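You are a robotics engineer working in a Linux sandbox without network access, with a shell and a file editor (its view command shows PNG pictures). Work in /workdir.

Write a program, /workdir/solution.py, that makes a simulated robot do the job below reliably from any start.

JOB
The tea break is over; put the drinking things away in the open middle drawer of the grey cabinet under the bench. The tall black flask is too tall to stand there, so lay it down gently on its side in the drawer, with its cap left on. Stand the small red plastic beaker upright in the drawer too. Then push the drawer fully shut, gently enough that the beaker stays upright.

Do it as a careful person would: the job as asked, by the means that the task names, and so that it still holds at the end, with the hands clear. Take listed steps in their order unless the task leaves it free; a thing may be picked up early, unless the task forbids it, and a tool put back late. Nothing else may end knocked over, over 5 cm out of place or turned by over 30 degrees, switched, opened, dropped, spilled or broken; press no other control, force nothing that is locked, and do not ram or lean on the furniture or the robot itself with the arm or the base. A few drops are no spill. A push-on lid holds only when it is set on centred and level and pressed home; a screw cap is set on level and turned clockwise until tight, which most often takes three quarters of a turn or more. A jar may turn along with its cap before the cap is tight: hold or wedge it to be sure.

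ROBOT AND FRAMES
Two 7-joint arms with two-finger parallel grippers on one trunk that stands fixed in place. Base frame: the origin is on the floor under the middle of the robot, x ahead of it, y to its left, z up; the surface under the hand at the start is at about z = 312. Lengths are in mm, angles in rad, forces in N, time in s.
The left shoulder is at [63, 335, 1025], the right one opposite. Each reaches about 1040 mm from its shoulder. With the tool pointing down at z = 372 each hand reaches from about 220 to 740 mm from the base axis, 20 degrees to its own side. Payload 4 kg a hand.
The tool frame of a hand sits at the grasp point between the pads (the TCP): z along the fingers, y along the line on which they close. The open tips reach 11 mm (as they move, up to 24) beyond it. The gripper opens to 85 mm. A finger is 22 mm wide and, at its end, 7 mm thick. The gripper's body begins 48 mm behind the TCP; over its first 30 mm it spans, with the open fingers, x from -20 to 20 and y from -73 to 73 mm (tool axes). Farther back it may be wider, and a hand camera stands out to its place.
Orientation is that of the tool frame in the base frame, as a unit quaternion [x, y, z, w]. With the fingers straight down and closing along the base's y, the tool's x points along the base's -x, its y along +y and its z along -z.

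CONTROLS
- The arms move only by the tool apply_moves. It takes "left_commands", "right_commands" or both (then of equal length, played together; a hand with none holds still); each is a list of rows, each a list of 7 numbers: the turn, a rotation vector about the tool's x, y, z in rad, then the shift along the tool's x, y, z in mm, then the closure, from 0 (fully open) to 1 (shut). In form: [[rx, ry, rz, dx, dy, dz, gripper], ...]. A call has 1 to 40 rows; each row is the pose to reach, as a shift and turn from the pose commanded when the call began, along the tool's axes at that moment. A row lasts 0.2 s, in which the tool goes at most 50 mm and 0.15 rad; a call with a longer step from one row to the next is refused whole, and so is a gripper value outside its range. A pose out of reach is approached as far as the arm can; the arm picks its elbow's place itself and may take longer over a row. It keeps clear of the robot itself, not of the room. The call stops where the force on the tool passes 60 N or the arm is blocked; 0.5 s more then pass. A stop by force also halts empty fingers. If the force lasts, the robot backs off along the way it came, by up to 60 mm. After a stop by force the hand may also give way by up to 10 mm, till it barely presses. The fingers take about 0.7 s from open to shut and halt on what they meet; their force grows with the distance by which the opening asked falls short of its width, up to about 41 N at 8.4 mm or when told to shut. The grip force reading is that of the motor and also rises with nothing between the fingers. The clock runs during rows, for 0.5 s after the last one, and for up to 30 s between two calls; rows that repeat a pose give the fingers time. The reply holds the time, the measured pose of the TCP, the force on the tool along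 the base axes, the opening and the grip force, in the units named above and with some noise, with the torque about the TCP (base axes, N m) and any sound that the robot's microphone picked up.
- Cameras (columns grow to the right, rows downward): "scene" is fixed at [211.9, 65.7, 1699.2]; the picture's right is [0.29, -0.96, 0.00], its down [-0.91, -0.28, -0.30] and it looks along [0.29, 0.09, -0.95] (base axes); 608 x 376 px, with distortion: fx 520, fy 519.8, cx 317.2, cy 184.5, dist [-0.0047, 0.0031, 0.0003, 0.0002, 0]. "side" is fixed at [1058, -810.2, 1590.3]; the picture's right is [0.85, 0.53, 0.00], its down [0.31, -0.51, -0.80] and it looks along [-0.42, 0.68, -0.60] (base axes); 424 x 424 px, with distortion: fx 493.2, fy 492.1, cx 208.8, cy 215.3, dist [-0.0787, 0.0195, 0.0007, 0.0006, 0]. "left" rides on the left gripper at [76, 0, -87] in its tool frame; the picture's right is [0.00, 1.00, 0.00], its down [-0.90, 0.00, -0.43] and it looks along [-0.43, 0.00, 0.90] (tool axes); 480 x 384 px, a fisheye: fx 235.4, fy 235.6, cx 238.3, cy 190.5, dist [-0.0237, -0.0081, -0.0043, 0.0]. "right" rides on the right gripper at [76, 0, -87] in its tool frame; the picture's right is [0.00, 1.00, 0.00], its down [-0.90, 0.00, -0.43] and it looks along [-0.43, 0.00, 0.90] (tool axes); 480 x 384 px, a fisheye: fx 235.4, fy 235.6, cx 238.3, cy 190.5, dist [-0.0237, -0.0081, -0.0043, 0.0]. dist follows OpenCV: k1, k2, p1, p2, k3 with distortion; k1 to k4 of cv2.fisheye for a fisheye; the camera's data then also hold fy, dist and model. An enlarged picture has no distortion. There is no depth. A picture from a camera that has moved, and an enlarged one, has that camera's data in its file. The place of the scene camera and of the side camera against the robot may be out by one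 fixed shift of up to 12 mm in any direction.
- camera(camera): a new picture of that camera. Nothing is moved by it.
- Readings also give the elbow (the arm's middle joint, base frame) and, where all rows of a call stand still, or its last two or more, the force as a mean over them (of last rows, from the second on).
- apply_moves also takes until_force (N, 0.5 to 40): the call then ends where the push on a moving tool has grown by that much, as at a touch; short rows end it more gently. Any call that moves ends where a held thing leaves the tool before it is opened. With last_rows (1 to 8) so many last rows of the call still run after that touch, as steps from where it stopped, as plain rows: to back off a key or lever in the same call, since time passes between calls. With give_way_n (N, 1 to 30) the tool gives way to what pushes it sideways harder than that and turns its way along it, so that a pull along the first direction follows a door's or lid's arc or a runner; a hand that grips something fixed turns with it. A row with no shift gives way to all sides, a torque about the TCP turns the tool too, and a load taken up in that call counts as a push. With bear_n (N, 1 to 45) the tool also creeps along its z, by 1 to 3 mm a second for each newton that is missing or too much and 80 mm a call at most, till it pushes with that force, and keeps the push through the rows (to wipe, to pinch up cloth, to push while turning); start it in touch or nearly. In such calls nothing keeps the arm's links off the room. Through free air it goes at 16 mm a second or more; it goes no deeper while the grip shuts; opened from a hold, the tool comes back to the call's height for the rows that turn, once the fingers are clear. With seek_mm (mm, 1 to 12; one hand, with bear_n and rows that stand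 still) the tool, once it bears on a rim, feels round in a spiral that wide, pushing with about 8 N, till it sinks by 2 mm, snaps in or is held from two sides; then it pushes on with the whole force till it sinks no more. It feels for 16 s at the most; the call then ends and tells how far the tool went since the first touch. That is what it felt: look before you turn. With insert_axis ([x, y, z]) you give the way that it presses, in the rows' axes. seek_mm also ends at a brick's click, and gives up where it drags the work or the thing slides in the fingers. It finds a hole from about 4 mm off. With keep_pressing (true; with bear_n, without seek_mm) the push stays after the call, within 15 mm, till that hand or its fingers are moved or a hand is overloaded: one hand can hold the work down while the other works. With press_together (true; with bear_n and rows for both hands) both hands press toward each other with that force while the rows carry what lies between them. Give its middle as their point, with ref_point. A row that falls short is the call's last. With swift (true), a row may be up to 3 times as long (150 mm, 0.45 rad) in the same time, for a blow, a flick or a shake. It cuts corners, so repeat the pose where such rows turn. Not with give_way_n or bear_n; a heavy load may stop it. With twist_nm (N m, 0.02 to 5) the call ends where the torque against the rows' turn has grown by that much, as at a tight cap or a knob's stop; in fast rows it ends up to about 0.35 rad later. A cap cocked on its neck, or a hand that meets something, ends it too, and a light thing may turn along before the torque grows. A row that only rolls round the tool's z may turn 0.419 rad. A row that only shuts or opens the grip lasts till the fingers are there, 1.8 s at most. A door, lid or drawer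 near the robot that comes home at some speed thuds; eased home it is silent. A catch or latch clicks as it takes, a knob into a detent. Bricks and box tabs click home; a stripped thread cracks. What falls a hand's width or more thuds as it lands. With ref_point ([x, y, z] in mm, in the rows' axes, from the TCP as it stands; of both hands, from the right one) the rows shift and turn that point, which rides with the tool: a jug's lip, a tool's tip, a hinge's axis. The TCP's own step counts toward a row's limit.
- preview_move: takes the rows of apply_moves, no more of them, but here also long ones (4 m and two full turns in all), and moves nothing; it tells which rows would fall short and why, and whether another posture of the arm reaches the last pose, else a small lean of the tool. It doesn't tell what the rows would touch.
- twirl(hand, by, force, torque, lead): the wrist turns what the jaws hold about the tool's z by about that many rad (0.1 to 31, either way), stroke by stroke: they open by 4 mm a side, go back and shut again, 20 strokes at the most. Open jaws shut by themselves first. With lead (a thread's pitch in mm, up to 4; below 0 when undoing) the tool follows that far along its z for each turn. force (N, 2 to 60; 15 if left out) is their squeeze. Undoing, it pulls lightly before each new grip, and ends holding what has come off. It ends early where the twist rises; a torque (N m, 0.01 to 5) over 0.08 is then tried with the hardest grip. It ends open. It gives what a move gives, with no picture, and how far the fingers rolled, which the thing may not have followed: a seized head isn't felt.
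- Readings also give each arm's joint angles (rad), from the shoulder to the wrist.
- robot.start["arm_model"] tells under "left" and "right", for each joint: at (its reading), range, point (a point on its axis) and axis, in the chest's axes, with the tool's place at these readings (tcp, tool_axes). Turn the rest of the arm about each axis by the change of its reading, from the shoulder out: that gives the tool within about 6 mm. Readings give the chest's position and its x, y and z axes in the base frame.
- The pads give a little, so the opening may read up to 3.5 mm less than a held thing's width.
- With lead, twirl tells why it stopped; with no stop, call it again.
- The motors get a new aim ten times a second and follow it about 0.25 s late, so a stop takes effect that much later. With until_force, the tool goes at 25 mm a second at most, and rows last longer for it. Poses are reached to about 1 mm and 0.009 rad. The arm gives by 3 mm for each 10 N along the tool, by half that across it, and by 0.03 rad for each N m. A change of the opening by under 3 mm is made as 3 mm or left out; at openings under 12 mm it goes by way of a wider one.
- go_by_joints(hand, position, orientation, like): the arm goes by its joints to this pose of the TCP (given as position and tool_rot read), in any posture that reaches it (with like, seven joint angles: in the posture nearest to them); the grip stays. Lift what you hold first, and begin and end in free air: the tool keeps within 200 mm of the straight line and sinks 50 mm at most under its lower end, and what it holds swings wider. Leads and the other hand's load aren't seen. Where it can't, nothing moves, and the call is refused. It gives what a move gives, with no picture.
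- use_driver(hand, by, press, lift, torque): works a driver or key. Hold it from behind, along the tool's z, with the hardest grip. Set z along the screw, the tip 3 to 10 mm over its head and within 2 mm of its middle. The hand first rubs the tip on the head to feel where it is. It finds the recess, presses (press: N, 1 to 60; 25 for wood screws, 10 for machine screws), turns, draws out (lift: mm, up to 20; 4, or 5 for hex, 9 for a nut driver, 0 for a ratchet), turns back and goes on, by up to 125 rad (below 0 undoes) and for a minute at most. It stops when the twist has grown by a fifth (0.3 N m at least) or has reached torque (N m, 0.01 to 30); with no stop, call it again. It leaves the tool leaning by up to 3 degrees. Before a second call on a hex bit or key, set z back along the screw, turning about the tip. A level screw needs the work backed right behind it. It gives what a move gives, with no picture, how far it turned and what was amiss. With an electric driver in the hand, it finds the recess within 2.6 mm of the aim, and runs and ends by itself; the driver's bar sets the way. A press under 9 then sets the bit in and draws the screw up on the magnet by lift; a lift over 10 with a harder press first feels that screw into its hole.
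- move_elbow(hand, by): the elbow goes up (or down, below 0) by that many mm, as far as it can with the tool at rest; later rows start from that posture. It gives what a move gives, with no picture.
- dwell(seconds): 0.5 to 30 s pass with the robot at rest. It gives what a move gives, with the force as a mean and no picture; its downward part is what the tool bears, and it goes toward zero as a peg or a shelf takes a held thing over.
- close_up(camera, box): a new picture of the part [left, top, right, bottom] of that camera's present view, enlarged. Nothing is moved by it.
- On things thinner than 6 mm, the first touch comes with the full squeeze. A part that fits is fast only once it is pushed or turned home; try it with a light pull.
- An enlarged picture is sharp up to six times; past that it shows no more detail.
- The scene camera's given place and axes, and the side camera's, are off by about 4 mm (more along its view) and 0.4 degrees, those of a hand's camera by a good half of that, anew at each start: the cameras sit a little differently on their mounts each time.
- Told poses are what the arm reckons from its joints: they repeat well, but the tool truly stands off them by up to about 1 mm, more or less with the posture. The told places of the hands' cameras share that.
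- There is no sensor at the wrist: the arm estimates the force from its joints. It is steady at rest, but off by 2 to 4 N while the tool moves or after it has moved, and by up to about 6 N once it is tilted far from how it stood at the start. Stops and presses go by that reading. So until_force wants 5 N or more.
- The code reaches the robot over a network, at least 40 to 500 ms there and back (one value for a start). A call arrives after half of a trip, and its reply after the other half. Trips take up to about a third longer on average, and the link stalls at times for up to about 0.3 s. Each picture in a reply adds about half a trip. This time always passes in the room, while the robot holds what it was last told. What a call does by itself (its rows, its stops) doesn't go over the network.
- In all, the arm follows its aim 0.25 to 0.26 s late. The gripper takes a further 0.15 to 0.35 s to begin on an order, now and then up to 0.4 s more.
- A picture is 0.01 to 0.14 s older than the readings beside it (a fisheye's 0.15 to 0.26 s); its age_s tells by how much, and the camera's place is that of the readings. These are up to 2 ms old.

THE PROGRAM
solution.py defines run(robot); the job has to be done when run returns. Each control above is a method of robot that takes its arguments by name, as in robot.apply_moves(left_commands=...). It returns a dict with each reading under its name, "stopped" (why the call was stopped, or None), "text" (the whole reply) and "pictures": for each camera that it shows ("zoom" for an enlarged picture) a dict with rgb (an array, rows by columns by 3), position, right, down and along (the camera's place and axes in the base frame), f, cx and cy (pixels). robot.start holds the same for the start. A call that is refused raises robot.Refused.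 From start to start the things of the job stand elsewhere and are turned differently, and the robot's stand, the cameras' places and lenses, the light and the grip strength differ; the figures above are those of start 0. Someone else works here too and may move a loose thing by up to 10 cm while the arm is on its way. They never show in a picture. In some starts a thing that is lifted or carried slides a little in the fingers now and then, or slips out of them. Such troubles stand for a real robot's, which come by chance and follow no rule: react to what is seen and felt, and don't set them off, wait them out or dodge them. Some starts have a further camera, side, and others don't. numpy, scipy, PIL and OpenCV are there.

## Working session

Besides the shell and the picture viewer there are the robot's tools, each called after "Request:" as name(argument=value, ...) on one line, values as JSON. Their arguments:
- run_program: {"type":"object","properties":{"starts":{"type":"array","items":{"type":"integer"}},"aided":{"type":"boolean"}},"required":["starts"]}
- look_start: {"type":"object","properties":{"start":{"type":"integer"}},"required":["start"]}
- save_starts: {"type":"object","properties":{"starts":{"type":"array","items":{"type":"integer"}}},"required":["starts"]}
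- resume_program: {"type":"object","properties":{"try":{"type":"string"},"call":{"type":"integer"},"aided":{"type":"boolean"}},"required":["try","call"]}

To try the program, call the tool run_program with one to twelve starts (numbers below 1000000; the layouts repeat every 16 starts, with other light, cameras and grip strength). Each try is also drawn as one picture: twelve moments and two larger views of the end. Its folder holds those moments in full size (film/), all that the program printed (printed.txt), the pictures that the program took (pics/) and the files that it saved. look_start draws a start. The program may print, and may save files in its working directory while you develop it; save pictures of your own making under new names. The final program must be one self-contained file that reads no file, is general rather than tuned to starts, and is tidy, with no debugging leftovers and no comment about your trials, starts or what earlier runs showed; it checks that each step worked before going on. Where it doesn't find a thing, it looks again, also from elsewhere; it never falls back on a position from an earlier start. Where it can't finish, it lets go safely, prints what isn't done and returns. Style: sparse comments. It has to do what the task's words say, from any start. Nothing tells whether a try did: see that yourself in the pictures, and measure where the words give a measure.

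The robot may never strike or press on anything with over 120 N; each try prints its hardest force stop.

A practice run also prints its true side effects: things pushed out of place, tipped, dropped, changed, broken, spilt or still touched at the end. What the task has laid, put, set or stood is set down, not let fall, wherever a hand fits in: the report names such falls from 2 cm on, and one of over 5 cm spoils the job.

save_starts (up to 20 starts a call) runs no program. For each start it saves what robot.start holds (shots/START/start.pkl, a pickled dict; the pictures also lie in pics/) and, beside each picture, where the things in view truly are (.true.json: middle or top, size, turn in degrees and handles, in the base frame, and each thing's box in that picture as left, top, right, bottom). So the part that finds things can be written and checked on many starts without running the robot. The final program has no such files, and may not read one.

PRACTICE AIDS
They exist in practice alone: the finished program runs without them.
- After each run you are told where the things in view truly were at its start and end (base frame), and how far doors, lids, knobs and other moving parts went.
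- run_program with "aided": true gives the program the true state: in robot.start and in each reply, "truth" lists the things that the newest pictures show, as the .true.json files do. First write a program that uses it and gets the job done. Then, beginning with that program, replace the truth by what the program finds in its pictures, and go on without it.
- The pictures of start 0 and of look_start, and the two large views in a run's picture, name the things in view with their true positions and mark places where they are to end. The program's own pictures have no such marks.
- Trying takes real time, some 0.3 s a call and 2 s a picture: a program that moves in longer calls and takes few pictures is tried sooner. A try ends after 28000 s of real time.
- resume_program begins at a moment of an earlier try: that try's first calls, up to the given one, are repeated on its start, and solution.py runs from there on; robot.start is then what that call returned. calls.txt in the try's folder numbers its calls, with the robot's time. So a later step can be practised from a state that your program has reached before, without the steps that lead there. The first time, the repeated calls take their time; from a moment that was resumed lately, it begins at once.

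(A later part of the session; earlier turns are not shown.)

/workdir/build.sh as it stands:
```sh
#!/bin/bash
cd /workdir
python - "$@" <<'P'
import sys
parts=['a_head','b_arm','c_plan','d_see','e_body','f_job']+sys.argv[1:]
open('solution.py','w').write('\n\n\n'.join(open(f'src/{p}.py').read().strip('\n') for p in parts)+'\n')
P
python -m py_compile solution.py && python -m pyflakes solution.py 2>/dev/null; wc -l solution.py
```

Request:
run_program(starts=[64,65,66,67], aided=true)

```text
start 64: the program ran to its end; ended at 411 s after 226 calls; force stops 0; side effects: none; picture: runs/032_start64/film.png
truly, at the start (base frame, mm): black flask middle [491.0, 274.0, 911.0], turned -171.0 degrees; middle grey cabinet drawer inside top [568.0, -26.0, 312.0], turned -45.0 degrees; red beaker middle [668.0, 242.0, 814.0], turned 37.0 degrees; middle grey cabinet drawer middle [522.0, -72.0, 348.0], slid to 400.0 (shut 0.0, open 455.0); flask cap middle [491.0, 274.0, 1035.0], turned -171.0 degrees; ribbed case lid middle [710.0, 539.0, 791.0], turned -48.0 degrees; ribbed case lid middle [796.0, 436.0, 806.0], turned 54.0 degrees
truly, at the end (base frame, mm): black flask middle [837.0, 171.0, 346.0], turned 135.0 degrees; red beaker middle [753.0, 297.0, 346.0], turned 133.0 degrees; middle grey cabinet drawer middle [805.0, 211.0, 348.0], slid to -0.0 (shut 0.0, open 455.0); top grey cabinet drawer middle [808.0, 214.0, 503.0], slid to 0.0 (shut 0.0, open 455.0); ribbed case lid middle [484.0, 723.0, 869.0], turned 45.0 degrees; card case middle [484.0, 723.0, 866.0], turned 45.0 degrees; ribbed case lid middle [483.0, 725.0, 844.0], turned 49.0 degrees; card case middle [483.0, 725.0, 841.0], turned 49.0 degrees; ribbed case lid middle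 [435.0, 814.0, 844.0], turned 37.0 degrees; ribbed case lid middle [486.0, 726.0, 819.0], turned 45.0 degrees
truly, parts that move: middle grey cabinet drawer slides from 0 (shut) to 455 (open) mm: 400 at the start, 0 to 400 on the way, -0 at the end; top grey cabinet drawer slides from 0 (shut) to 455 (open) mm: 0 at the start, 0 to 0 on the way, 0 at the end; bottom grey cabinet drawer slides from 0 (shut) to 455 (open) mm: 0 at the start, 0 to 0 on the way, 0 at the end
DROP beaker drawer [-202.   36.  346.] tilt 0 yaw 48.0
The beaker needs another go: rig drop.
The beaker needs another go: it is not where it was.
The flask and the beaker are in the drawer, and the drawer is shut.

start 65: the program ran to its end; ended at 425 s after 216 calls; force stops 0; side effects: none; picture: runs/032_start65/film.png
truly, at the start (base frame, mm): black flask middle [605.0, 165.0, 911.0], turned 78.0 degrees; middle grey cabinet drawer inside top [568.0, -26.0, 312.0], turned -45.0 degrees; red beaker middle [726.0, 313.0, 814.0], turned -155.0 degrees; middle grey cabinet drawer middle [522.0, -72.0, 348.0], slid to 400.0 (shut 0.0, open 455.0); flask cap middle [605.0, 165.0, 1035.0], turned 78.0 degrees; ribbed case lid middle [710.0, 539.0, 791.0], turned -48.0 degrees; ribbed case lid middle [585.0, 671.0, 844.0], turned 63.0 degrees
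truly, at the end (base frame, mm): black flask middle [844.0, 164.0, 346.0], turned -45.0 degrees; red beaker middle [765.0, 286.0, 346.0], turned 123.0 degrees; middle grey cabinet drawer middle [805.0, 211.0, 348.0], slid to -0.0 (shut 0.0, open 455.0); top grey cabinet drawer middle [808.0, 214.0, 503.0], slid to 0.0 (shut 0.0, open 455.0); ribbed case lid middle [483.0, 725.0, 844.0], turned 49.0 degrees
truly, parts that move: middle grey cabinet drawer slides from 0 (shut) to 455 (open) mm: 400 at the start, 0 to 400 on the way, -0 at the end; top grey cabinet drawer slides from 0 (shut) to 455 (open) mm: 0 at the start, 0 to 0 on the way, 0 at the end; bottom grey cabinet drawer slides from 0 (shut) to 455 (open) mm: 0 at the start, 0 to 0 on the way, 0 at the end
The flask needs another go: it slid in the fingers.
The flask needs another go: it slid in the fingers.
  147 put/travel 262.6 None thud
DROP beaker drawer [-157.  112.  346.] tilt 0 yaw 72.0
The beaker needs another go: rig drop.
The flask and the beaker are in the drawer, and the drawer is shut.

start 66: the program ran to its end; ended at 463 s after 189 calls; force stops 0; side effects: red beaker tipped; red beaker was dropped, not set down; red beaker was let fall 14 cm into its place; picture: runs/032_start66/film.png
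truly, at the start (base frame, mm): black flask middle [529.0, 307.0, 911.0], turned -123.0 degrees; middle grey cabinet drawer inside top [603.0, -62.0, 312.0], turned -45.0 degrees; red beaker middle [801.0, 210.0, 814.0], turned -89.0 degrees; middle grey cabinet drawer middle [558.0, -107.0, 348.0], slid to 400.0 (shut 0.0, open 455.0); flask cap middle [529.0, 307.0, 1035.0], turned -123.0 degrees; ribbed case lid middle [621.0, 635.0, 844.0], turned 63.0 degrees; ribbed case lid middle [520.0, 687.0, 869.0], turned 45.0 degrees
truly, at the end (base frame, mm): black flask middle [584.0, -169.0, 345.0], turned 135.0 degrees; middle grey cabinet drawer inside top [603.0, -62.0, 312.0], turned -45.0 degrees; red beaker middle [663.0, -11.0, 354.0], turned 90.0 degrees; middle grey cabinet drawer middle [558.0, -107.0, 348.0], slid to 400.0 (shut 0.0, open 455.0)
truly, parts that move: middle grey cabinet drawer slides from 0 (shut) to 455 (open) mm: 400 at the start, 400 to 400 on the way, 400 at the end; top grey cabinet drawer slides from 0 (shut) to 455 (open) mm: 0 at the start, 0 to 0 on the way, 0 at the end
The flask needs another go: it slid in the fingers.
  120 pick 222.2 stopped in row 6 (left hand): the held thing left the tool; the commanded pose is now the measured one None
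The beaker needs another go: it slipped out of the fingers.
  161 put/travel/grip 310.7 None thud
DROP beaker drawer [-59.  -7. 354.] tilt 88 yaw 45.0
The beaker needs another go: rig drop.
The beaker cannot be reached where it is.
The beaker cannot be reached where it is.
The beaker cannot be reached where it is.
The beaker cannot be reached where it is.
The beaker cannot be reached where it is.
The beaker cannot be reached where it is.
The beaker cannot be reached where it is.
The beaker cannot be reached where it is.
Not done: standing the beaker in the drawer, shutting the drawer (the beaker is not in the drawer as it should be).

start 67: the program ran to its end; ended at 331 s after 197 calls; force stops 0; side effects: none; picture: runs/032_start67/film.png
truly, at the start (base frame, mm): black flask middle [707.0, 235.0, 911.0], turned 13.0 degrees; middle grey cabinet drawer inside top [639.0, -26.0, 312.0], turned -45.0 degrees; red beaker middle [643.0, 401.0, 814.0], turned 145.0 degrees; middle grey cabinet drawer middle [593.0, -72.0, 348.0], slid to 400.0 (shut 0.0, open 455.0); flask cap middle [707.0, 235.0, 1035.0], turned 13.0 degrees
truly, at the end (base frame, mm): black flask middle [914.0, 161.0, 346.0], turned -46.0 degrees; red beaker middle [753.0, 208.0, 346.0], turned -52.0 degrees; middle grey cabinet drawer middle [876.0, 211.0, 348.0], slid to -0.0 (shut 0.0, open 455.0); top grey cabinet drawer middle [879.0, 214.0, 503.0], slid to 0.0 (shut 0.0, open 455.0); ribbed case lid middle [555.0, 723.0, 869.0], turned 45.0 degrees; card case middle [555.0, 723.0, 866.0], turned 45.0 degrees; ribbed case lid middle [553.0, 725.0, 844.0], turned 49.0 degrees; ribbed case lid middle [506.0, 814.0, 844.0], turned 37.0 degrees; card case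 middle [553.0, 725.0, 841.0], turned 49.0 degrees; ribbed case lid middle [557.0, 726.0, 819.0], turned 45.0 degrees; ribbed case lid middle [509.0, 813.0, 819.0], turned 39.0 degrees
truly, parts that move: middle grey cabinet drawer slides from 0 (shut) to 455 (open) mm: 400 at the start, 0 to 400 on the way, -0 at the end; top grey cabinet drawer slides from 0 (shut) to 455 (open) mm: 0 at the start, 0 to 0 on the way, 0 at the end; bottom grey cabinet drawer slides from 0 (shut) to 455 (open) mm: 0 at the start, 0 to 0 on the way, 0 at the end
  122 put/travel/grip 182.7 None thud
DROP beaker drawer [-171.   35.  346.] tilt 0 yaw -3.0
The beaker needs another go: rig drop.
The flask and the beaker are in the drawer, and the drawer is shut.
```

```bash
cd /workdir; ./build.sh; md5sum solution.py dev/solution_clean_v1.py runs/030_start347858/solution.py
```

```text
1418 solution.py
5453ddc4f7f6eefb7849813ee16668fa  solution.py
5453ddc4f7f6eefb7849813ee16668fa  dev/solution_clean_v1.py
5453ddc4f7f6eefb7849813ee16668fa  runs/030_start347858/solution.py
```

Request:
run_program(starts=[500003,537140,574277,611414,648551,685688,722825,759962,797099,834236,871373,908511])

```text
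start 500003: the program ran to its end; ended at 379 s after 165 calls; force stops 0; side effects: none; picture: runs/033_start500003/film.png
truly, at the start (base frame, mm): black flask middle [707.0, 235.0, 911.0], turned 13.0 degrees; middle grey cabinet drawer inside top [639.0, -26.0, 312.0], turned -45.0 degrees; red beaker middle [643.0, 401.0, 814.0], turned 145.0 degrees; middle grey cabinet drawer middle [593.0, -72.0, 348.0], slid to 400.0 (shut 0.0, open 455.0); flask cap middle [707.0, 235.0, 1035.0], turned 13.0 degrees
truly, at the end (base frame, mm): black flask middle [925.0, 154.0, 346.0], turned -45.0 degrees; red beaker middle [794.0, 246.0, 346.0], turned 27.0 degrees; middle grey cabinet drawer middle [876.0, 211.0, 348.0], slid to -0.0 (shut 0.0, open 455.0); top grey cabinet drawer middle [879.0, 214.0, 503.0], slid to 0.0 (shut 0.0, open 455.0)
truly, parts that move: middle grey cabinet drawer slides from 0 (shut) to 455 (open) mm: 400 at the start, 0 to 400 on the way, -0 at the end; top grey cabinet drawer slides from 0 (shut) to 455 (open) mm: 0 at the start, 0 to 0 on the way, 0 at the end; bottom grey cabinet drawer slides from 0 (shut) to 455 (open) mm: 0 at the start, 0 to 0 on the way, 0 at the end
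The beaker needs another go: it is not where it was.
The flask and the beaker are in the drawer, and the drawer is shut.

start 537140: the program ran to its end; ended at 303 s after 151 calls; force stops 0; side effects: none; picture: runs/033_start537140/film.png
truly, at the start (base frame, mm): black flask middle [544.0, 248.0, 911.0], turned 6.0 degrees; middle grey cabinet drawer inside top [603.0, -61.0, 312.0], turned -45.0 degrees; red beaker middle [681.0, 213.0, 814.0], turned -132.0 degrees; middle grey cabinet drawer middle [558.0, -107.0, 348.0], slid to 400.0 (shut 0.0, open 455.0); flask cap middle [544.0, 248.0, 1035.0], turned 6.0 degrees
truly, at the end (base frame, mm): black flask middle [892.0, 122.0, 346.0], turned -45.0 degrees; red beaker middle [761.0, 212.0, 346.0], turned 164.0 degrees; middle grey cabinet drawer middle [840.0, 176.0, 348.0], slid to -0.0 (shut 0.0, open 455.0); top grey cabinet drawer middle [843.0, 179.0, 503.0], slid to 0.0 (shut 0.0, open 455.0); ribbed case lid middle [519.0, 688.0, 869.0], turned 45.0 degrees; card case middle [519.0, 688.0, 866.0], turned 45.0 degrees; ribbed case lid middle [518.0, 690.0, 844.0], turned 49.0 degrees; card case middle [518.0, 690.0, 841.0], turned 49.0 degrees; ribbed case lid middle [470.0, 778.0, 844.0], turned 37.0 degrees
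truly, parts that move: middle grey cabinet drawer slides from 0 (shut) to 455 (open) mm: 400 at the start, 0 to 400 on the way, -0 at the end; top grey cabinet drawer slides from 0 (shut) to 455 (open) mm: 0 at the start, 0 to 0 on the way, 0 at the end; bottom grey cabinet drawer slides from 0 (shut) to 455 (open) mm: 0 at the start, 0 to 0 on the way, 0 at the end
The flask and the beaker are in the drawer, and the drawer is shut.

start 574277: the program ran to its end; ended at 370 s after 155 calls; force stops 0; side effects: none; picture: runs/033_start574277/film.png
truly, at the start (base frame, mm): black flask middle [634.0, 324.0, 911.0], turned 157.0 degrees; middle grey cabinet drawer inside top [674.0, -62.0, 312.0], turned -45.0 degrees; red beaker middle [682.0, 141.0, 814.0], turned 135.0 degrees; middle grey cabinet drawer middle [628.0, -107.0, 348.0], slid to 400.0 (shut 0.0, open 455.0); ribbed case lid middle [590.0, 687.0, 869.0], turned 45.0 degrees; card case middle [590.0, 687.0, 866.0], turned 45.0 degrees; ribbed case lid middle [404.0, 806.0, 791.0], turned -39.0 degrees; ribbed case lid middle [541.0, 778.0, 844.0], turned 37.0 degrees; ribbed case lid middle [589.0, 690.0, 844.0], turned 49.0 degrees; card case middle [541.0, 778.0, 841.0], turned 37.0 degrees; card case middle [589.0, 690.0, 841.0], turned 49.0 degrees; ribbed case lid middle [544.0, 778.0, 819.0], turned 39.0 degrees; ribbed case lid middle [592.0, 690.0, 819.0], turned 45.0 degrees; flask cap middle [634.0, 324.0, 1035.0], turned 157.0 degrees
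truly, at the end (base frame, mm): black flask middle [951.0, 125.0, 346.0], turned 135.0 degrees; red beaker middle [828.0, 207.0, 346.0], turned 118.0 degrees; middle grey cabinet drawer middle [911.0, 176.0, 348.0], slid to -0.0 (shut 0.0, open 455.0); top grey cabinet drawer middle [914.0, 179.0, 503.0], slid to 0.0 (shut 0.0, open 455.0); ribbed case lid middle [590.0, 687.0, 869.0], turned 45.0 degrees
truly, parts that move: middle grey cabinet drawer slides from 0 (shut) to 455 (open) mm: 400 at the start, 0 to 400 on the way, -0 at the end; top grey cabinet drawer slides from 0 (shut) to 455 (open) mm: 0 at the start, 0 to 0 on the way, 0 at the end; bottom grey cabinet drawer slides from 0 (shut) to 455 (open) mm: 0 at the start, 0 to 0 on the way, 0 at the end
The flask and the beaker are in the drawer, and the drawer is shut.

start 611414: the program ran to its end; ended at 318 s after 178 calls; force stops 0; side effects: none; picture: runs/033_start611414/film.png
truly, at the start (base frame, mm): black flask middle [455.0, 372.0, 911.0], turned -143.0 degrees; middle grey cabinet drawer inside top [639.0, -26.0, 312.0], turned -45.0 degrees; red beaker middle [693.0, 314.0, 814.0], turned 121.0 degrees; middle grey cabinet drawer middle [593.0, -72.0, 348.0], slid to 400.0 (shut 0.0, open 455.0); flask cap middle [455.0, 372.0, 1035.0], turned -143.0 degrees
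truly, at the end (base frame, mm): black flask middle [918.0, 159.0, 346.0], turned 135.0 degrees; red beaker middle [754.0, 204.0, 346.0], turned 52.0 degrees; middle grey cabinet drawer middle [876.0, 211.0, 348.0], slid to -0.0 (shut 0.0, open 455.0); top grey cabinet drawer middle [879.0, 214.0, 503.0], slid to 0.0 (shut 0.0, open 455.0)
truly, parts that move: middle grey cabinet drawer slides from 0 (shut) to 455 (open) mm: 400 at the start, 0 to 400 on the way, -0 at the end; top grey cabinet drawer slides from 0 (shut) to 455 (open) mm: 0 at the start, 0 to 0 on the way, 0 at the end; bottom grey cabinet drawer slides from 0 (shut) to 455 (open) mm: 0 at the start, 0 to 0 on the way, 0 at the end
The flask needs another go: it slid in the fingers.
The flask needs another go: it slid in the fingers.
The flask and the beaker are in the drawer, and the drawer is shut.

start 648551: the program ran to its end; ended at 340 s after 153 calls; force stops 0; side effects: none; picture: runs/033_start648551/film.png
truly, at the start (base frame, mm): black flask middle [455.0, 336.0, 911.0], turned 167.0 degrees; middle grey cabinet drawer inside top [639.0, -97.0, 312.0], turned -45.0 degrees; red beaker middle [725.0, 209.0, 814.0], turned 142.0 degrees; middle grey cabinet drawer middle [593.0, -142.0, 348.0], slid to 400.0 (shut 0.0, open 455.0); flask cap middle [455.0, 336.0, 1035.0], turned 166.0 degrees; ribbed case lid middle [656.0, 600.0, 844.0], turned 63.0 degrees; card case middle [656.0, 600.0, 841.0], turned 63.0 degrees; ribbed case lid middle [781.0, 468.0, 791.0], turned -48.0 degrees; ribbed case lid middle [555.0, 652.0, 869.0], turned 45.0 degrees; ribbed case lid middle [656.0, 604.0, 819.0], turned 59.0 degrees; card case middle [555.0, 652.0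, 866.0], turned 45.0 degrees; card case middle [656.0, 604.0, 816.0], turned 59.0 degrees; ribbed case lid middle [553.0, 654.0, 844.0], turned 49.0 degrees; ribbed case lid middle [657.0, 604.0, 794.0], turned 63.0 degrees; card case middle [553.0, 654.0, 841.0], turned 49.0 degrees; ribbed case lid middle [557.0, 655.0, 819.0], turned 45.0 degrees
truly, at the end (base frame, mm): black flask middle [924.0, 83.0, 346.0], turned 135.0 degrees; red beaker middle [836.0, 213.0, 346.0], turned 155.0 degrees; middle grey cabinet drawer middle [876.0, 141.0, 348.0], slid to -0.0 (shut 0.0, open 455.0); top grey cabinet drawer middle [879.0, 143.0, 503.0], slid to 0.0 (shut 0.0, open 455.0); ribbed case lid middle [555.0, 652.0, 869.0], turned 45.0 degrees; card case middle [555.0, 652.0, 866.0], turned 45.0 degrees; ribbed case lid middle [553.0, 654.0, 844.0], turned 49.0 degrees; ribbed case lid middle [506.0, 743.0, 844.0], turned 37.0 degrees
truly, parts that move: middle grey cabinet drawer slides from 0 (shut) to 455 (open) mm: 400 at the start, 0 to 400 on the way, -0 at the end; top grey cabinet drawer slides from 0 (shut) to 455 (open) mm: 0 at the start, 0 to 0 on the way, 0 at the end; bottom grey cabinet drawer slides from 0 (shut) to 455 (open) mm: 0 at the start, 0 to 0 on the way, 0 at the end
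The flask and the beaker are in the drawer, and the drawer is shut.

start 685688: the program ran to its end; ended at 329 s after 150 calls; force stops 0; side effects: none; picture: runs/033_start685688/film.png
truly, at the start (base frame, mm): black flask middle [499.0, 270.0, 911.0], turned 30.0 degrees; middle grey cabinet drawer inside top [674.0, -132.0, 312.0], turned -45.0 degrees; red beaker middle [735.0, 106.0, 814.0], turned -15.0 degrees; middle grey cabinet drawer middle [629.0, -177.0, 348.0], slid to 400.0 (shut 0.0, open 455.0); flask cap middle [499.0, 270.0, 1035.0], turned 30.0 degrees
truly, at the end (base frame, mm): black flask middle [951.0, 55.0, 346.0], turned -45.0 degrees; red beaker middle [795.0, 92.0, 346.0], turned -44.0 degrees; middle grey cabinet drawer middle [911.0, 106.0, 348.0], slid to -0.0 (shut 0.0, open 455.0); top grey cabinet drawer middle [914.0, 108.0, 503.0], slid to 0.0 (shut 0.0, open 455.0); ribbed case lid middle [590.0, 617.0, 869.0], turned 45.0 degrees; card case middle [590.0, 617.0, 866.0], turned 45.0 degrees
truly, parts that move: middle grey cabinet drawer slides from 0 (shut) to 455 (open) mm: 400 at the start, 0 to 400 on the way, -0 at the end; top grey cabinet drawer slides from 0 (shut) to 455 (open) mm: 0 at the start, 0 to 0 on the way, 0 at the end; bottom grey cabinet drawer slides from 0 (shut) to 455 (open) mm: 0 at the start, 0 to 0 on the way, 0 at the end
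The flask and the beaker are in the drawer, and the drawer is shut.

start 722825: the program ran to its end; ended at 350 s after 148 calls; force stops 0; side effects: none; picture: runs/033_start722825/film.png
truly, at the start (base frame, mm): black flask middle [441.0, 393.0, 911.0], turned -118.0 degrees; middle grey cabinet drawer inside top [603.0, -61.0, 312.0], turned -45.0 degrees; red beaker middle [695.0, 224.0, 814.0], turned -78.0 degrees; middle grey cabinet drawer middle [558.0, -107.0, 348.0], slid to 400.0 (shut 0.0, open 455.0); flask cap middle [441.0, 393.0, 1035.0], turned -118.0 degrees; ribbed case lid middle [519.0, 688.0, 869.0], turned 45.0 degrees; ribbed case lid middle [620.0, 636.0, 844.0], turned 63.0 degrees; card case middle [519.0, 688.0, 866.0], turned 45.0 degrees; card case middle [620.0, 636.0, 841.0], turned 63.0 degrees; ribbed case lid middle [518.0, 690.0, 844.0], turned 49.0 degrees; ribbed case lid middle [621.0, 639.0, 819.0], turned 59.0 degrees; card case middle [518.0, 690.0, 841.0], turned 49.0 degrees
truly, at the end (base frame, mm): black flask middle [868.0, 135.0, 346.0], turned 135.0 degrees; red beaker middle [756.0, 206.0, 346.0], turned -97.0 degrees; middle grey cabinet drawer middle [840.0, 176.0, 348.0], slid to -0.0 (shut 0.0, open 455.0); top grey cabinet drawer middle [843.0, 179.0, 503.0], slid to 0.0 (shut 0.0, open 455.0); ribbed case lid middle [519.0, 688.0, 869.0], turned 45.0 degrees; card case middle [519.0, 688.0, 866.0], turned 45.0 degrees; ribbed case lid middle [518.0, 690.0, 844.0], turned 49.0 degrees; ribbed case lid middle [470.0, 778.0, 844.0], turned 37.0 degrees; card case middle [518.0, 690.0, 841.0], turned 49.0 degrees; card case middle [470.0, 778.0, 841.0], turned 37.0 degrees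; ribbed case lid middle [521.0, 691.0, 819.0], turned 45.0 degrees; ribbed case lid middle [473.0, 778.0, 819.0], turned 39.0 degrees
truly, parts that move: middle grey cabinet drawer slides from 0 (shut) to 455 (open) mm: 400 at the start, -0 to 400 on the way, -0 at the end; top grey cabinet drawer slides from 0 (shut) to 455 (open) mm: 0 at the start, 0 to 0 on the way, 0 at the end; bottom grey cabinet drawer slides from 0 (shut) to 455 (open) mm: 0 at the start, 0 to 0 on the way, 0 at the end
The flask and the beaker are in the drawer, and the drawer is shut.

start 759962: the program ran to its end; ended at 343 s after 148 calls; force stops 0; side effects: none; picture: runs/033_start759962/film.png
truly, at the start (base frame, mm): black flask middle [499.0, 252.0, 911.0], turned -12.0 degrees; middle grey cabinet drawer inside top [639.0, -97.0, 312.0], turned -45.0 degrees; red beaker middle [664.0, 378.0, 814.0], turned 92.0 degrees; middle grey cabinet drawer middle [593.0, -142.0, 348.0], slid to 400.0 (shut 0.0, open 455.0); flask cap middle [499.0, 252.0, 1035.0], turned -12.0 degrees; ribbed case lid middle [781.0, 468.0, 791.0], turned -48.0 degrees; ribbed case lid middle [867.0, 366.0, 806.0], turned 54.0 degrees; ribbed case lid middle [656.0, 600.0, 844.0], turned 63.0 degrees; card case middle [656.0, 600.0, 841.0], turned 63.0 degrees; ribbed case lid middle [656.0, 604.0, 819.0], turned 59.0 degrees; card case middle [656.0, 604.0, 816.0], turned 59.0 degrees; ribbed case lid middle [555.0, 652.0, 869.0], turned 45.0 degrees; ribbed case lid middle [657.0, 604.0, 794.0], turned 63.0 degrees; card case middle [555.0, 652.0, 866.0], turned 45.0 degrees
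truly, at the end (base frame, mm): black flask middle [912.0, 92.0, 346.0], turned -46.0 degrees; red beaker middle [832.0, 211.0, 346.0], turned 42.0 degrees; middle grey cabinet drawer middle [876.0, 141.0, 348.0], slid to -0.0 (shut 0.0, open 455.0); top grey cabinet drawer middle [879.0, 143.0, 503.0], slid to 0.0 (shut 0.0, open 455.0); ribbed case lid middle [555.0, 652.0, 869.0], turned 45.0 degrees; card case middle [555.0, 652.0, 866.0], turned 45.0 degrees; ribbed case lid middle [553.0, 654.0, 844.0], turned 49.0 degrees; ribbed case lid middle [506.0, 743.0, 844.0], turned 37.0 degrees
truly, parts that move: middle grey cabinet drawer slides from 0 (shut) to 455 (open) mm: 400 at the start, 0 to 400 on the way, -0 at the end; top grey cabinet drawer slides from 0 (shut) to 455 (open) mm: 0 at the start, 0 to 0 on the way, 0 at the end; bottom grey cabinet drawer slides from 0 (shut) to 455 (open) mm: 0 at the start, 0 to 0 on the way, 0 at the end
The flask and the beaker are in the drawer, and the drawer is shut.

start 797099: the program ran to its end; ended at 353 s after 154 calls; force stops 0; side effects: none; picture: runs/033_start797099/film.png
truly, at the start (base frame, mm): black flask middle [897.0, 1.0, 911.0], turned -29.0 degrees; middle grey cabinet drawer inside top [504.0, -179.0, 312.0], turned -135.0 degrees; red beaker middle [817.0, -154.0, 814.0], turned -83.0 degrees; middle grey cabinet drawer middle [459.0, -133.0, 348.0], slid to 400.0 (shut 0.0, open 455.0); ribbed case lid middle [593.0, -545.0, 831.0], turned -43.0 degrees; flask cap middle [897.0, 1.0, 1035.0], turned -29.0 degrees; finished case crate middle [474.0, -587.0, 865.0], turned -135.0 degrees; card case middle [593.0, -545.0, 828.0], turned -43.0 degrees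; ribbed case lid middle [594.0, -544.0, 806.0], turned -45.0 degrees; card case middle [594.0, -544.0, 803.0], turned -45.0 degrees; ribbed case lid middle [528.0, -611.0, 806.0], turned -42.0 degrees; card case middle [528.0, -611.0, 803.0], turned -42.0 degrees
truly, at the end (base frame, mm): black flask middle [690.0, -457.0, 346.0], turned -135.0 degrees; red beaker middle [858.0, -415.0, 346.0], turned -82.0 degrees; middle grey cabinet drawer middle [742.0, -416.0, 348.0], slid to -0.0 (shut 0.0, open 455.0); top grey cabinet drawer middle [744.0, -419.0, 503.0], slid to 0.0 (shut 0.0, open 455.0)
truly, parts that move: middle grey cabinet drawer slides from 0 (shut) to 455 (open) mm: 400 at the start, 0 to 400 on the way, -0 at the end; top grey cabinet drawer slides from 0 (shut) to 455 (open) mm: 0 at the start, 0 to 0 on the way, 0 at the end; bottom grey cabinet drawer slides from 0 (shut) to 455 (open) mm: 0 at the start, 0 to 0 on the way, 0 at the end
The flask and the beaker are in the drawer, and the drawer is shut.

start 834236: the program ran to its end; ended at 373 s after 163 calls; force stops 0; side effects: none; picture: runs/033_start834236/film.png
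truly, at the start (base frame, mm): black flask middle [486.0, 349.0, 911.0], turned 82.0 degrees; middle grey cabinet drawer inside top [639.0, -97.0, 312.0], turned -45.0 degrees; red beaker middle [622.0, 199.0, 814.0], turned 54.0 degrees; middle grey cabinet drawer middle [593.0, -142.0, 348.0], slid to 400.0 (shut 0.0, open 455.0); flask cap middle [486.0, 349.0, 1035.0], turned 82.0 degrees
truly, at the end (base frame, mm): black flask middle [909.0, 84.0, 346.0], turned -45.0 degrees; red beaker middle [750.0, 132.0, 346.0], turned 74.0 degrees; middle grey cabinet drawer middle [876.0, 141.0, 348.0], slid to -0.0 (shut 0.0, open 455.0); top grey cabinet drawer middle [879.0, 143.0, 503.0], slid to 0.0 (shut 0.0, open 455.0); ribbed case lid middle [555.0, 652.0, 869.0], turned 45.0 degrees; card case middle [555.0, 652.0, 866.0], turned 45.0 degrees; ribbed case lid middle [553.0, 654.0, 844.0], turned 49.0 degrees; ribbed case lid middle [506.0, 743.0, 844.0], turned 37.0 degrees
truly, parts that move: middle grey cabinet drawer slides from 0 (shut) to 455 (open) mm: 400 at the start, 0 to 400 on the way, -0 at the end; top grey cabinet drawer slides from 0 (shut) to 455 (open) mm: 0 at the start, 0 to 0 on the way, 0 at the end; bottom grey cabinet drawer slides from 0 (shut) to 455 (open) mm: 0 at the start, 0 to 0 on the way, 0 at the end
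The beaker needs another go: it is not where it was.
The flask and the beaker are in the drawer, and the drawer is shut.

start 871373: the program ran to its end; ended at 316 s after 152 calls; force stops 0; side effects: none; picture: runs/033_start871373/film.png
truly, at the start (base frame, mm): black flask middle [636.0, 327.0, 911.0], turned -56.0 degrees; middle grey cabinet drawer inside top [603.0, -61.0, 312.0], turned -45.0 degrees; red beaker middle [726.0, 96.0, 814.0], turned -132.0 degrees; middle grey cabinet drawer middle [558.0, -107.0, 348.0], slid to 400.0 (shut 0.0, open 455.0); flask cap middle [636.0, 327.0, 1035.0], turned -56.0 degrees; ribbed case lid middle [620.0, 636.0, 844.0], turned 63.0 degrees; ribbed case lid middle [519.0, 688.0, 869.0], turned 45.0 degrees; card case middle [620.0, 636.0, 841.0], turned 63.0 degrees
truly, at the end (base frame, mm): black flask middle [891.0, 121.0, 346.0], turned -46.0 degrees; red beaker middle [803.0, 250.0, 346.0], turned -99.0 degrees; middle grey cabinet drawer middle [840.0, 176.0, 348.0], slid to -0.0 (shut 0.0, open 455.0); top grey cabinet drawer middle [843.0, 179.0, 503.0], slid to 0.0 (shut 0.0, open 455.0); ribbed case lid middle [519.0, 688.0, 869.0], turned 45.0 degrees; card case middle [519.0, 688.0, 866.0], turned 45.0 degrees; ribbed case lid middle [518.0, 690.0, 844.0], turned 49.0 degrees; card case middle [518.0, 690.0, 841.0], turned 49.0 degrees; ribbed case lid middle [470.0, 778.0, 844.0], turned 37.0 degrees
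truly, parts that move: middle grey cabinet drawer slides from 0 (shut) to 455 (open) mm: 400 at the start, 0 to 400 on the way, -0 at the end; top grey cabinet drawer slides from 0 (shut) to 455 (open) mm: 0 at the start, 0 to 0 on the way, 0 at the end; bottom grey cabinet drawer slides from 0 (shut) to 455 (open) mm: 0 at the start, 0 to 0 on the way, 0 at the end
The flask and the beaker are in the drawer, and the drawer is shut.

start 908511: the program ran to its end; ended at 294 s after 133 calls; force stops 0; side effects: none; picture: runs/033_start908511/film.png
truly, at the start (base frame, mm): black flask middle [268.0, 587.0, 911.0], turned 83.0 degrees; middle grey cabinet drawer inside top [520.0, 433.0, 312.0], turned 0.0 degrees; red beaker middle [492.0, 671.0, 814.0], turned -47.0 degrees; middle grey cabinet drawer middle [520.0, 369.0, 348.0], slid to 400.0 (shut 0.0, open 455.0); flask cap middle [268.0, 587.0, 1035.0], turned 83.0 degrees
truly, at the end (base frame, mm): black flask middle [459.0, 763.0, 346.0], turned 0.0 degrees; red beaker middle [600.0, 735.0, 346.0], turned -89.0 degrees; middle grey cabinet drawer middle [520.0, 769.0, 348.0], slid to -0.0 (shut 0.0, open 455.0); top grey cabinet drawer middle [520.0, 773.0, 503.0], slid to 0.0 (shut 0.0, open 455.0)
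truly, parts that move: middle grey cabinet drawer slides from 0 (shut) to 455 (open) mm: 400 at the start, 0 to 400 on the way, -0 at the end; top grey cabinet drawer slides from 0 (shut) to 455 (open) mm: 0 at the start, 0 to 0 on the way, 0 at the end; bottom grey cabinet drawer slides from 0 (shut) to 455 (open) mm: 0 at the start, 0 to 0 on the way, 0 at the end
The flask and the beaker are in the drawer, and the drawer is shut.
```

```bash
cd /workdir; md5sum solution.py runs/033_start908511/solution.py; for k in "beaker needs another go: it slipped" "flask needs another go: it slipped" "flask needs another go: it slid" "not where it was" "Not done"; do echo "$k: $(grep -l "$k" runs/0{28,29,30,33}_start*/printed.txt | wc -l)  $(grep -l "$k" runs/0{28,29,30,33}_start*/printed.txt | sed 's/.*start//; s/\/.*//' | tr '\n' ' ')"; done; cat runs/0{28,29,30,33}_start*/printed.txt | sort | uniq -c
python - <<'E'
import glob
from PIL import Image,ImageDraw
dirs=sorted(glob.glob('runs/030_start*'))+sorted(glob.glob('runs/033_start*'))
W=190
out=Image.new('RGB',(W*8,W*3))
for i,d in enumerate(dirs):
    z=Image.open(sorted(glob.glob(d+'/pics/*_zoom.png'))[-1]).convert('RGB').resize((W,W))
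    out.paste(z,((i%8)*W,(i//8)*W)); ImageDraw.Draw(out).text(((i%8)*W+2,(i//8)*W+2),d.split('start')[1],fill=(0,0,255))
out.save('dev/last_030_033.png')
rows=['028_start114','029_start139','030_start240330','030_start267212','030_start294094']
out=Image.new('RGB',(4*380,5*236))
for r,d in enumerate(rows):
    fs=sorted(glob.glob(f'runs/{d}/film/*.png'))[7:11]
    for c,f in enumerate(fs):
        out.paste(Image.open(f).convert('RGB').resize((380,236)),(c*380,r*236)); ImageDraw.Draw(out).text((c*380+2,r*236+2),d[9:]+' '+f.split('/')[-1],fill=(255,255,0))
out.save('dev/slips.png')
E
```

```text
5453ddc4f7f6eefb7849813ee16668fa  solution.py
5453ddc4f7f6eefb7849813ee16668fa  runs/033_start908511/solution.py
beaker needs another go: it slipped: 5  114 139 240330 267212 294094 
flask needs another go: it slipped: 0  
flask needs another go: it slid: 9  116 30738 41011 213448 226889 320976 334417 347858 611414 
not where it was: 8  118 51236 240330 280653 307535 334417 500003 834236 
Not done: 0  
      7 The beaker needs another go: it is not where it was.
      5 The beaker needs another go: it slipped out of the fingers.
     48 The flask and the beaker are in the drawer, and the drawer is shut.
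      1 The flask needs another go: it is not where it was.
     13 The flask needs another go: it slid in the fingers.
```

View /workdir/dev/last_030_033.png

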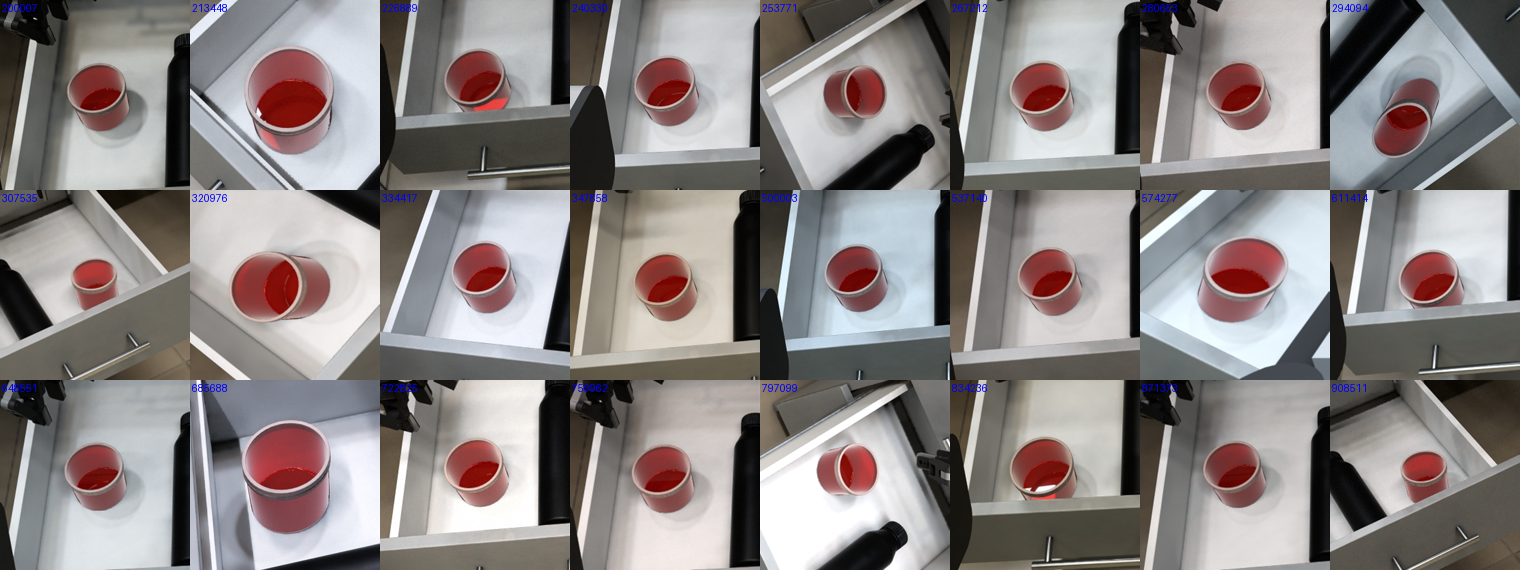

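View /workdir/dev/slips.png

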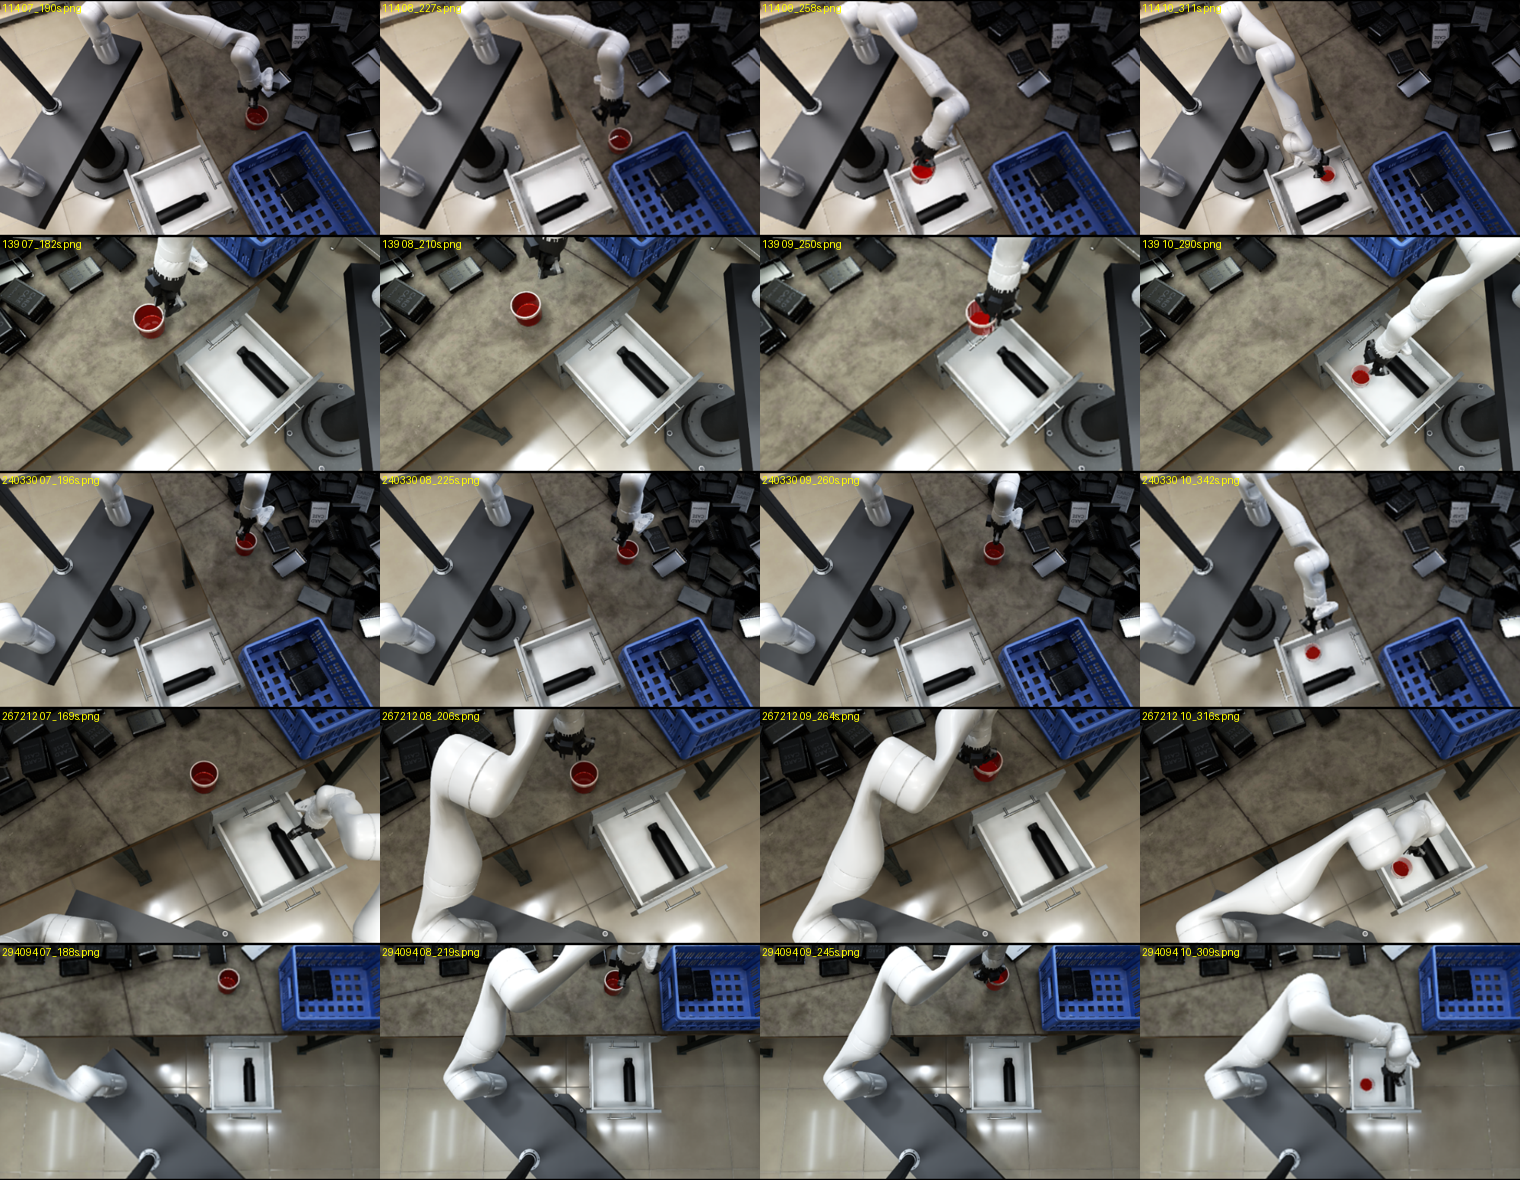

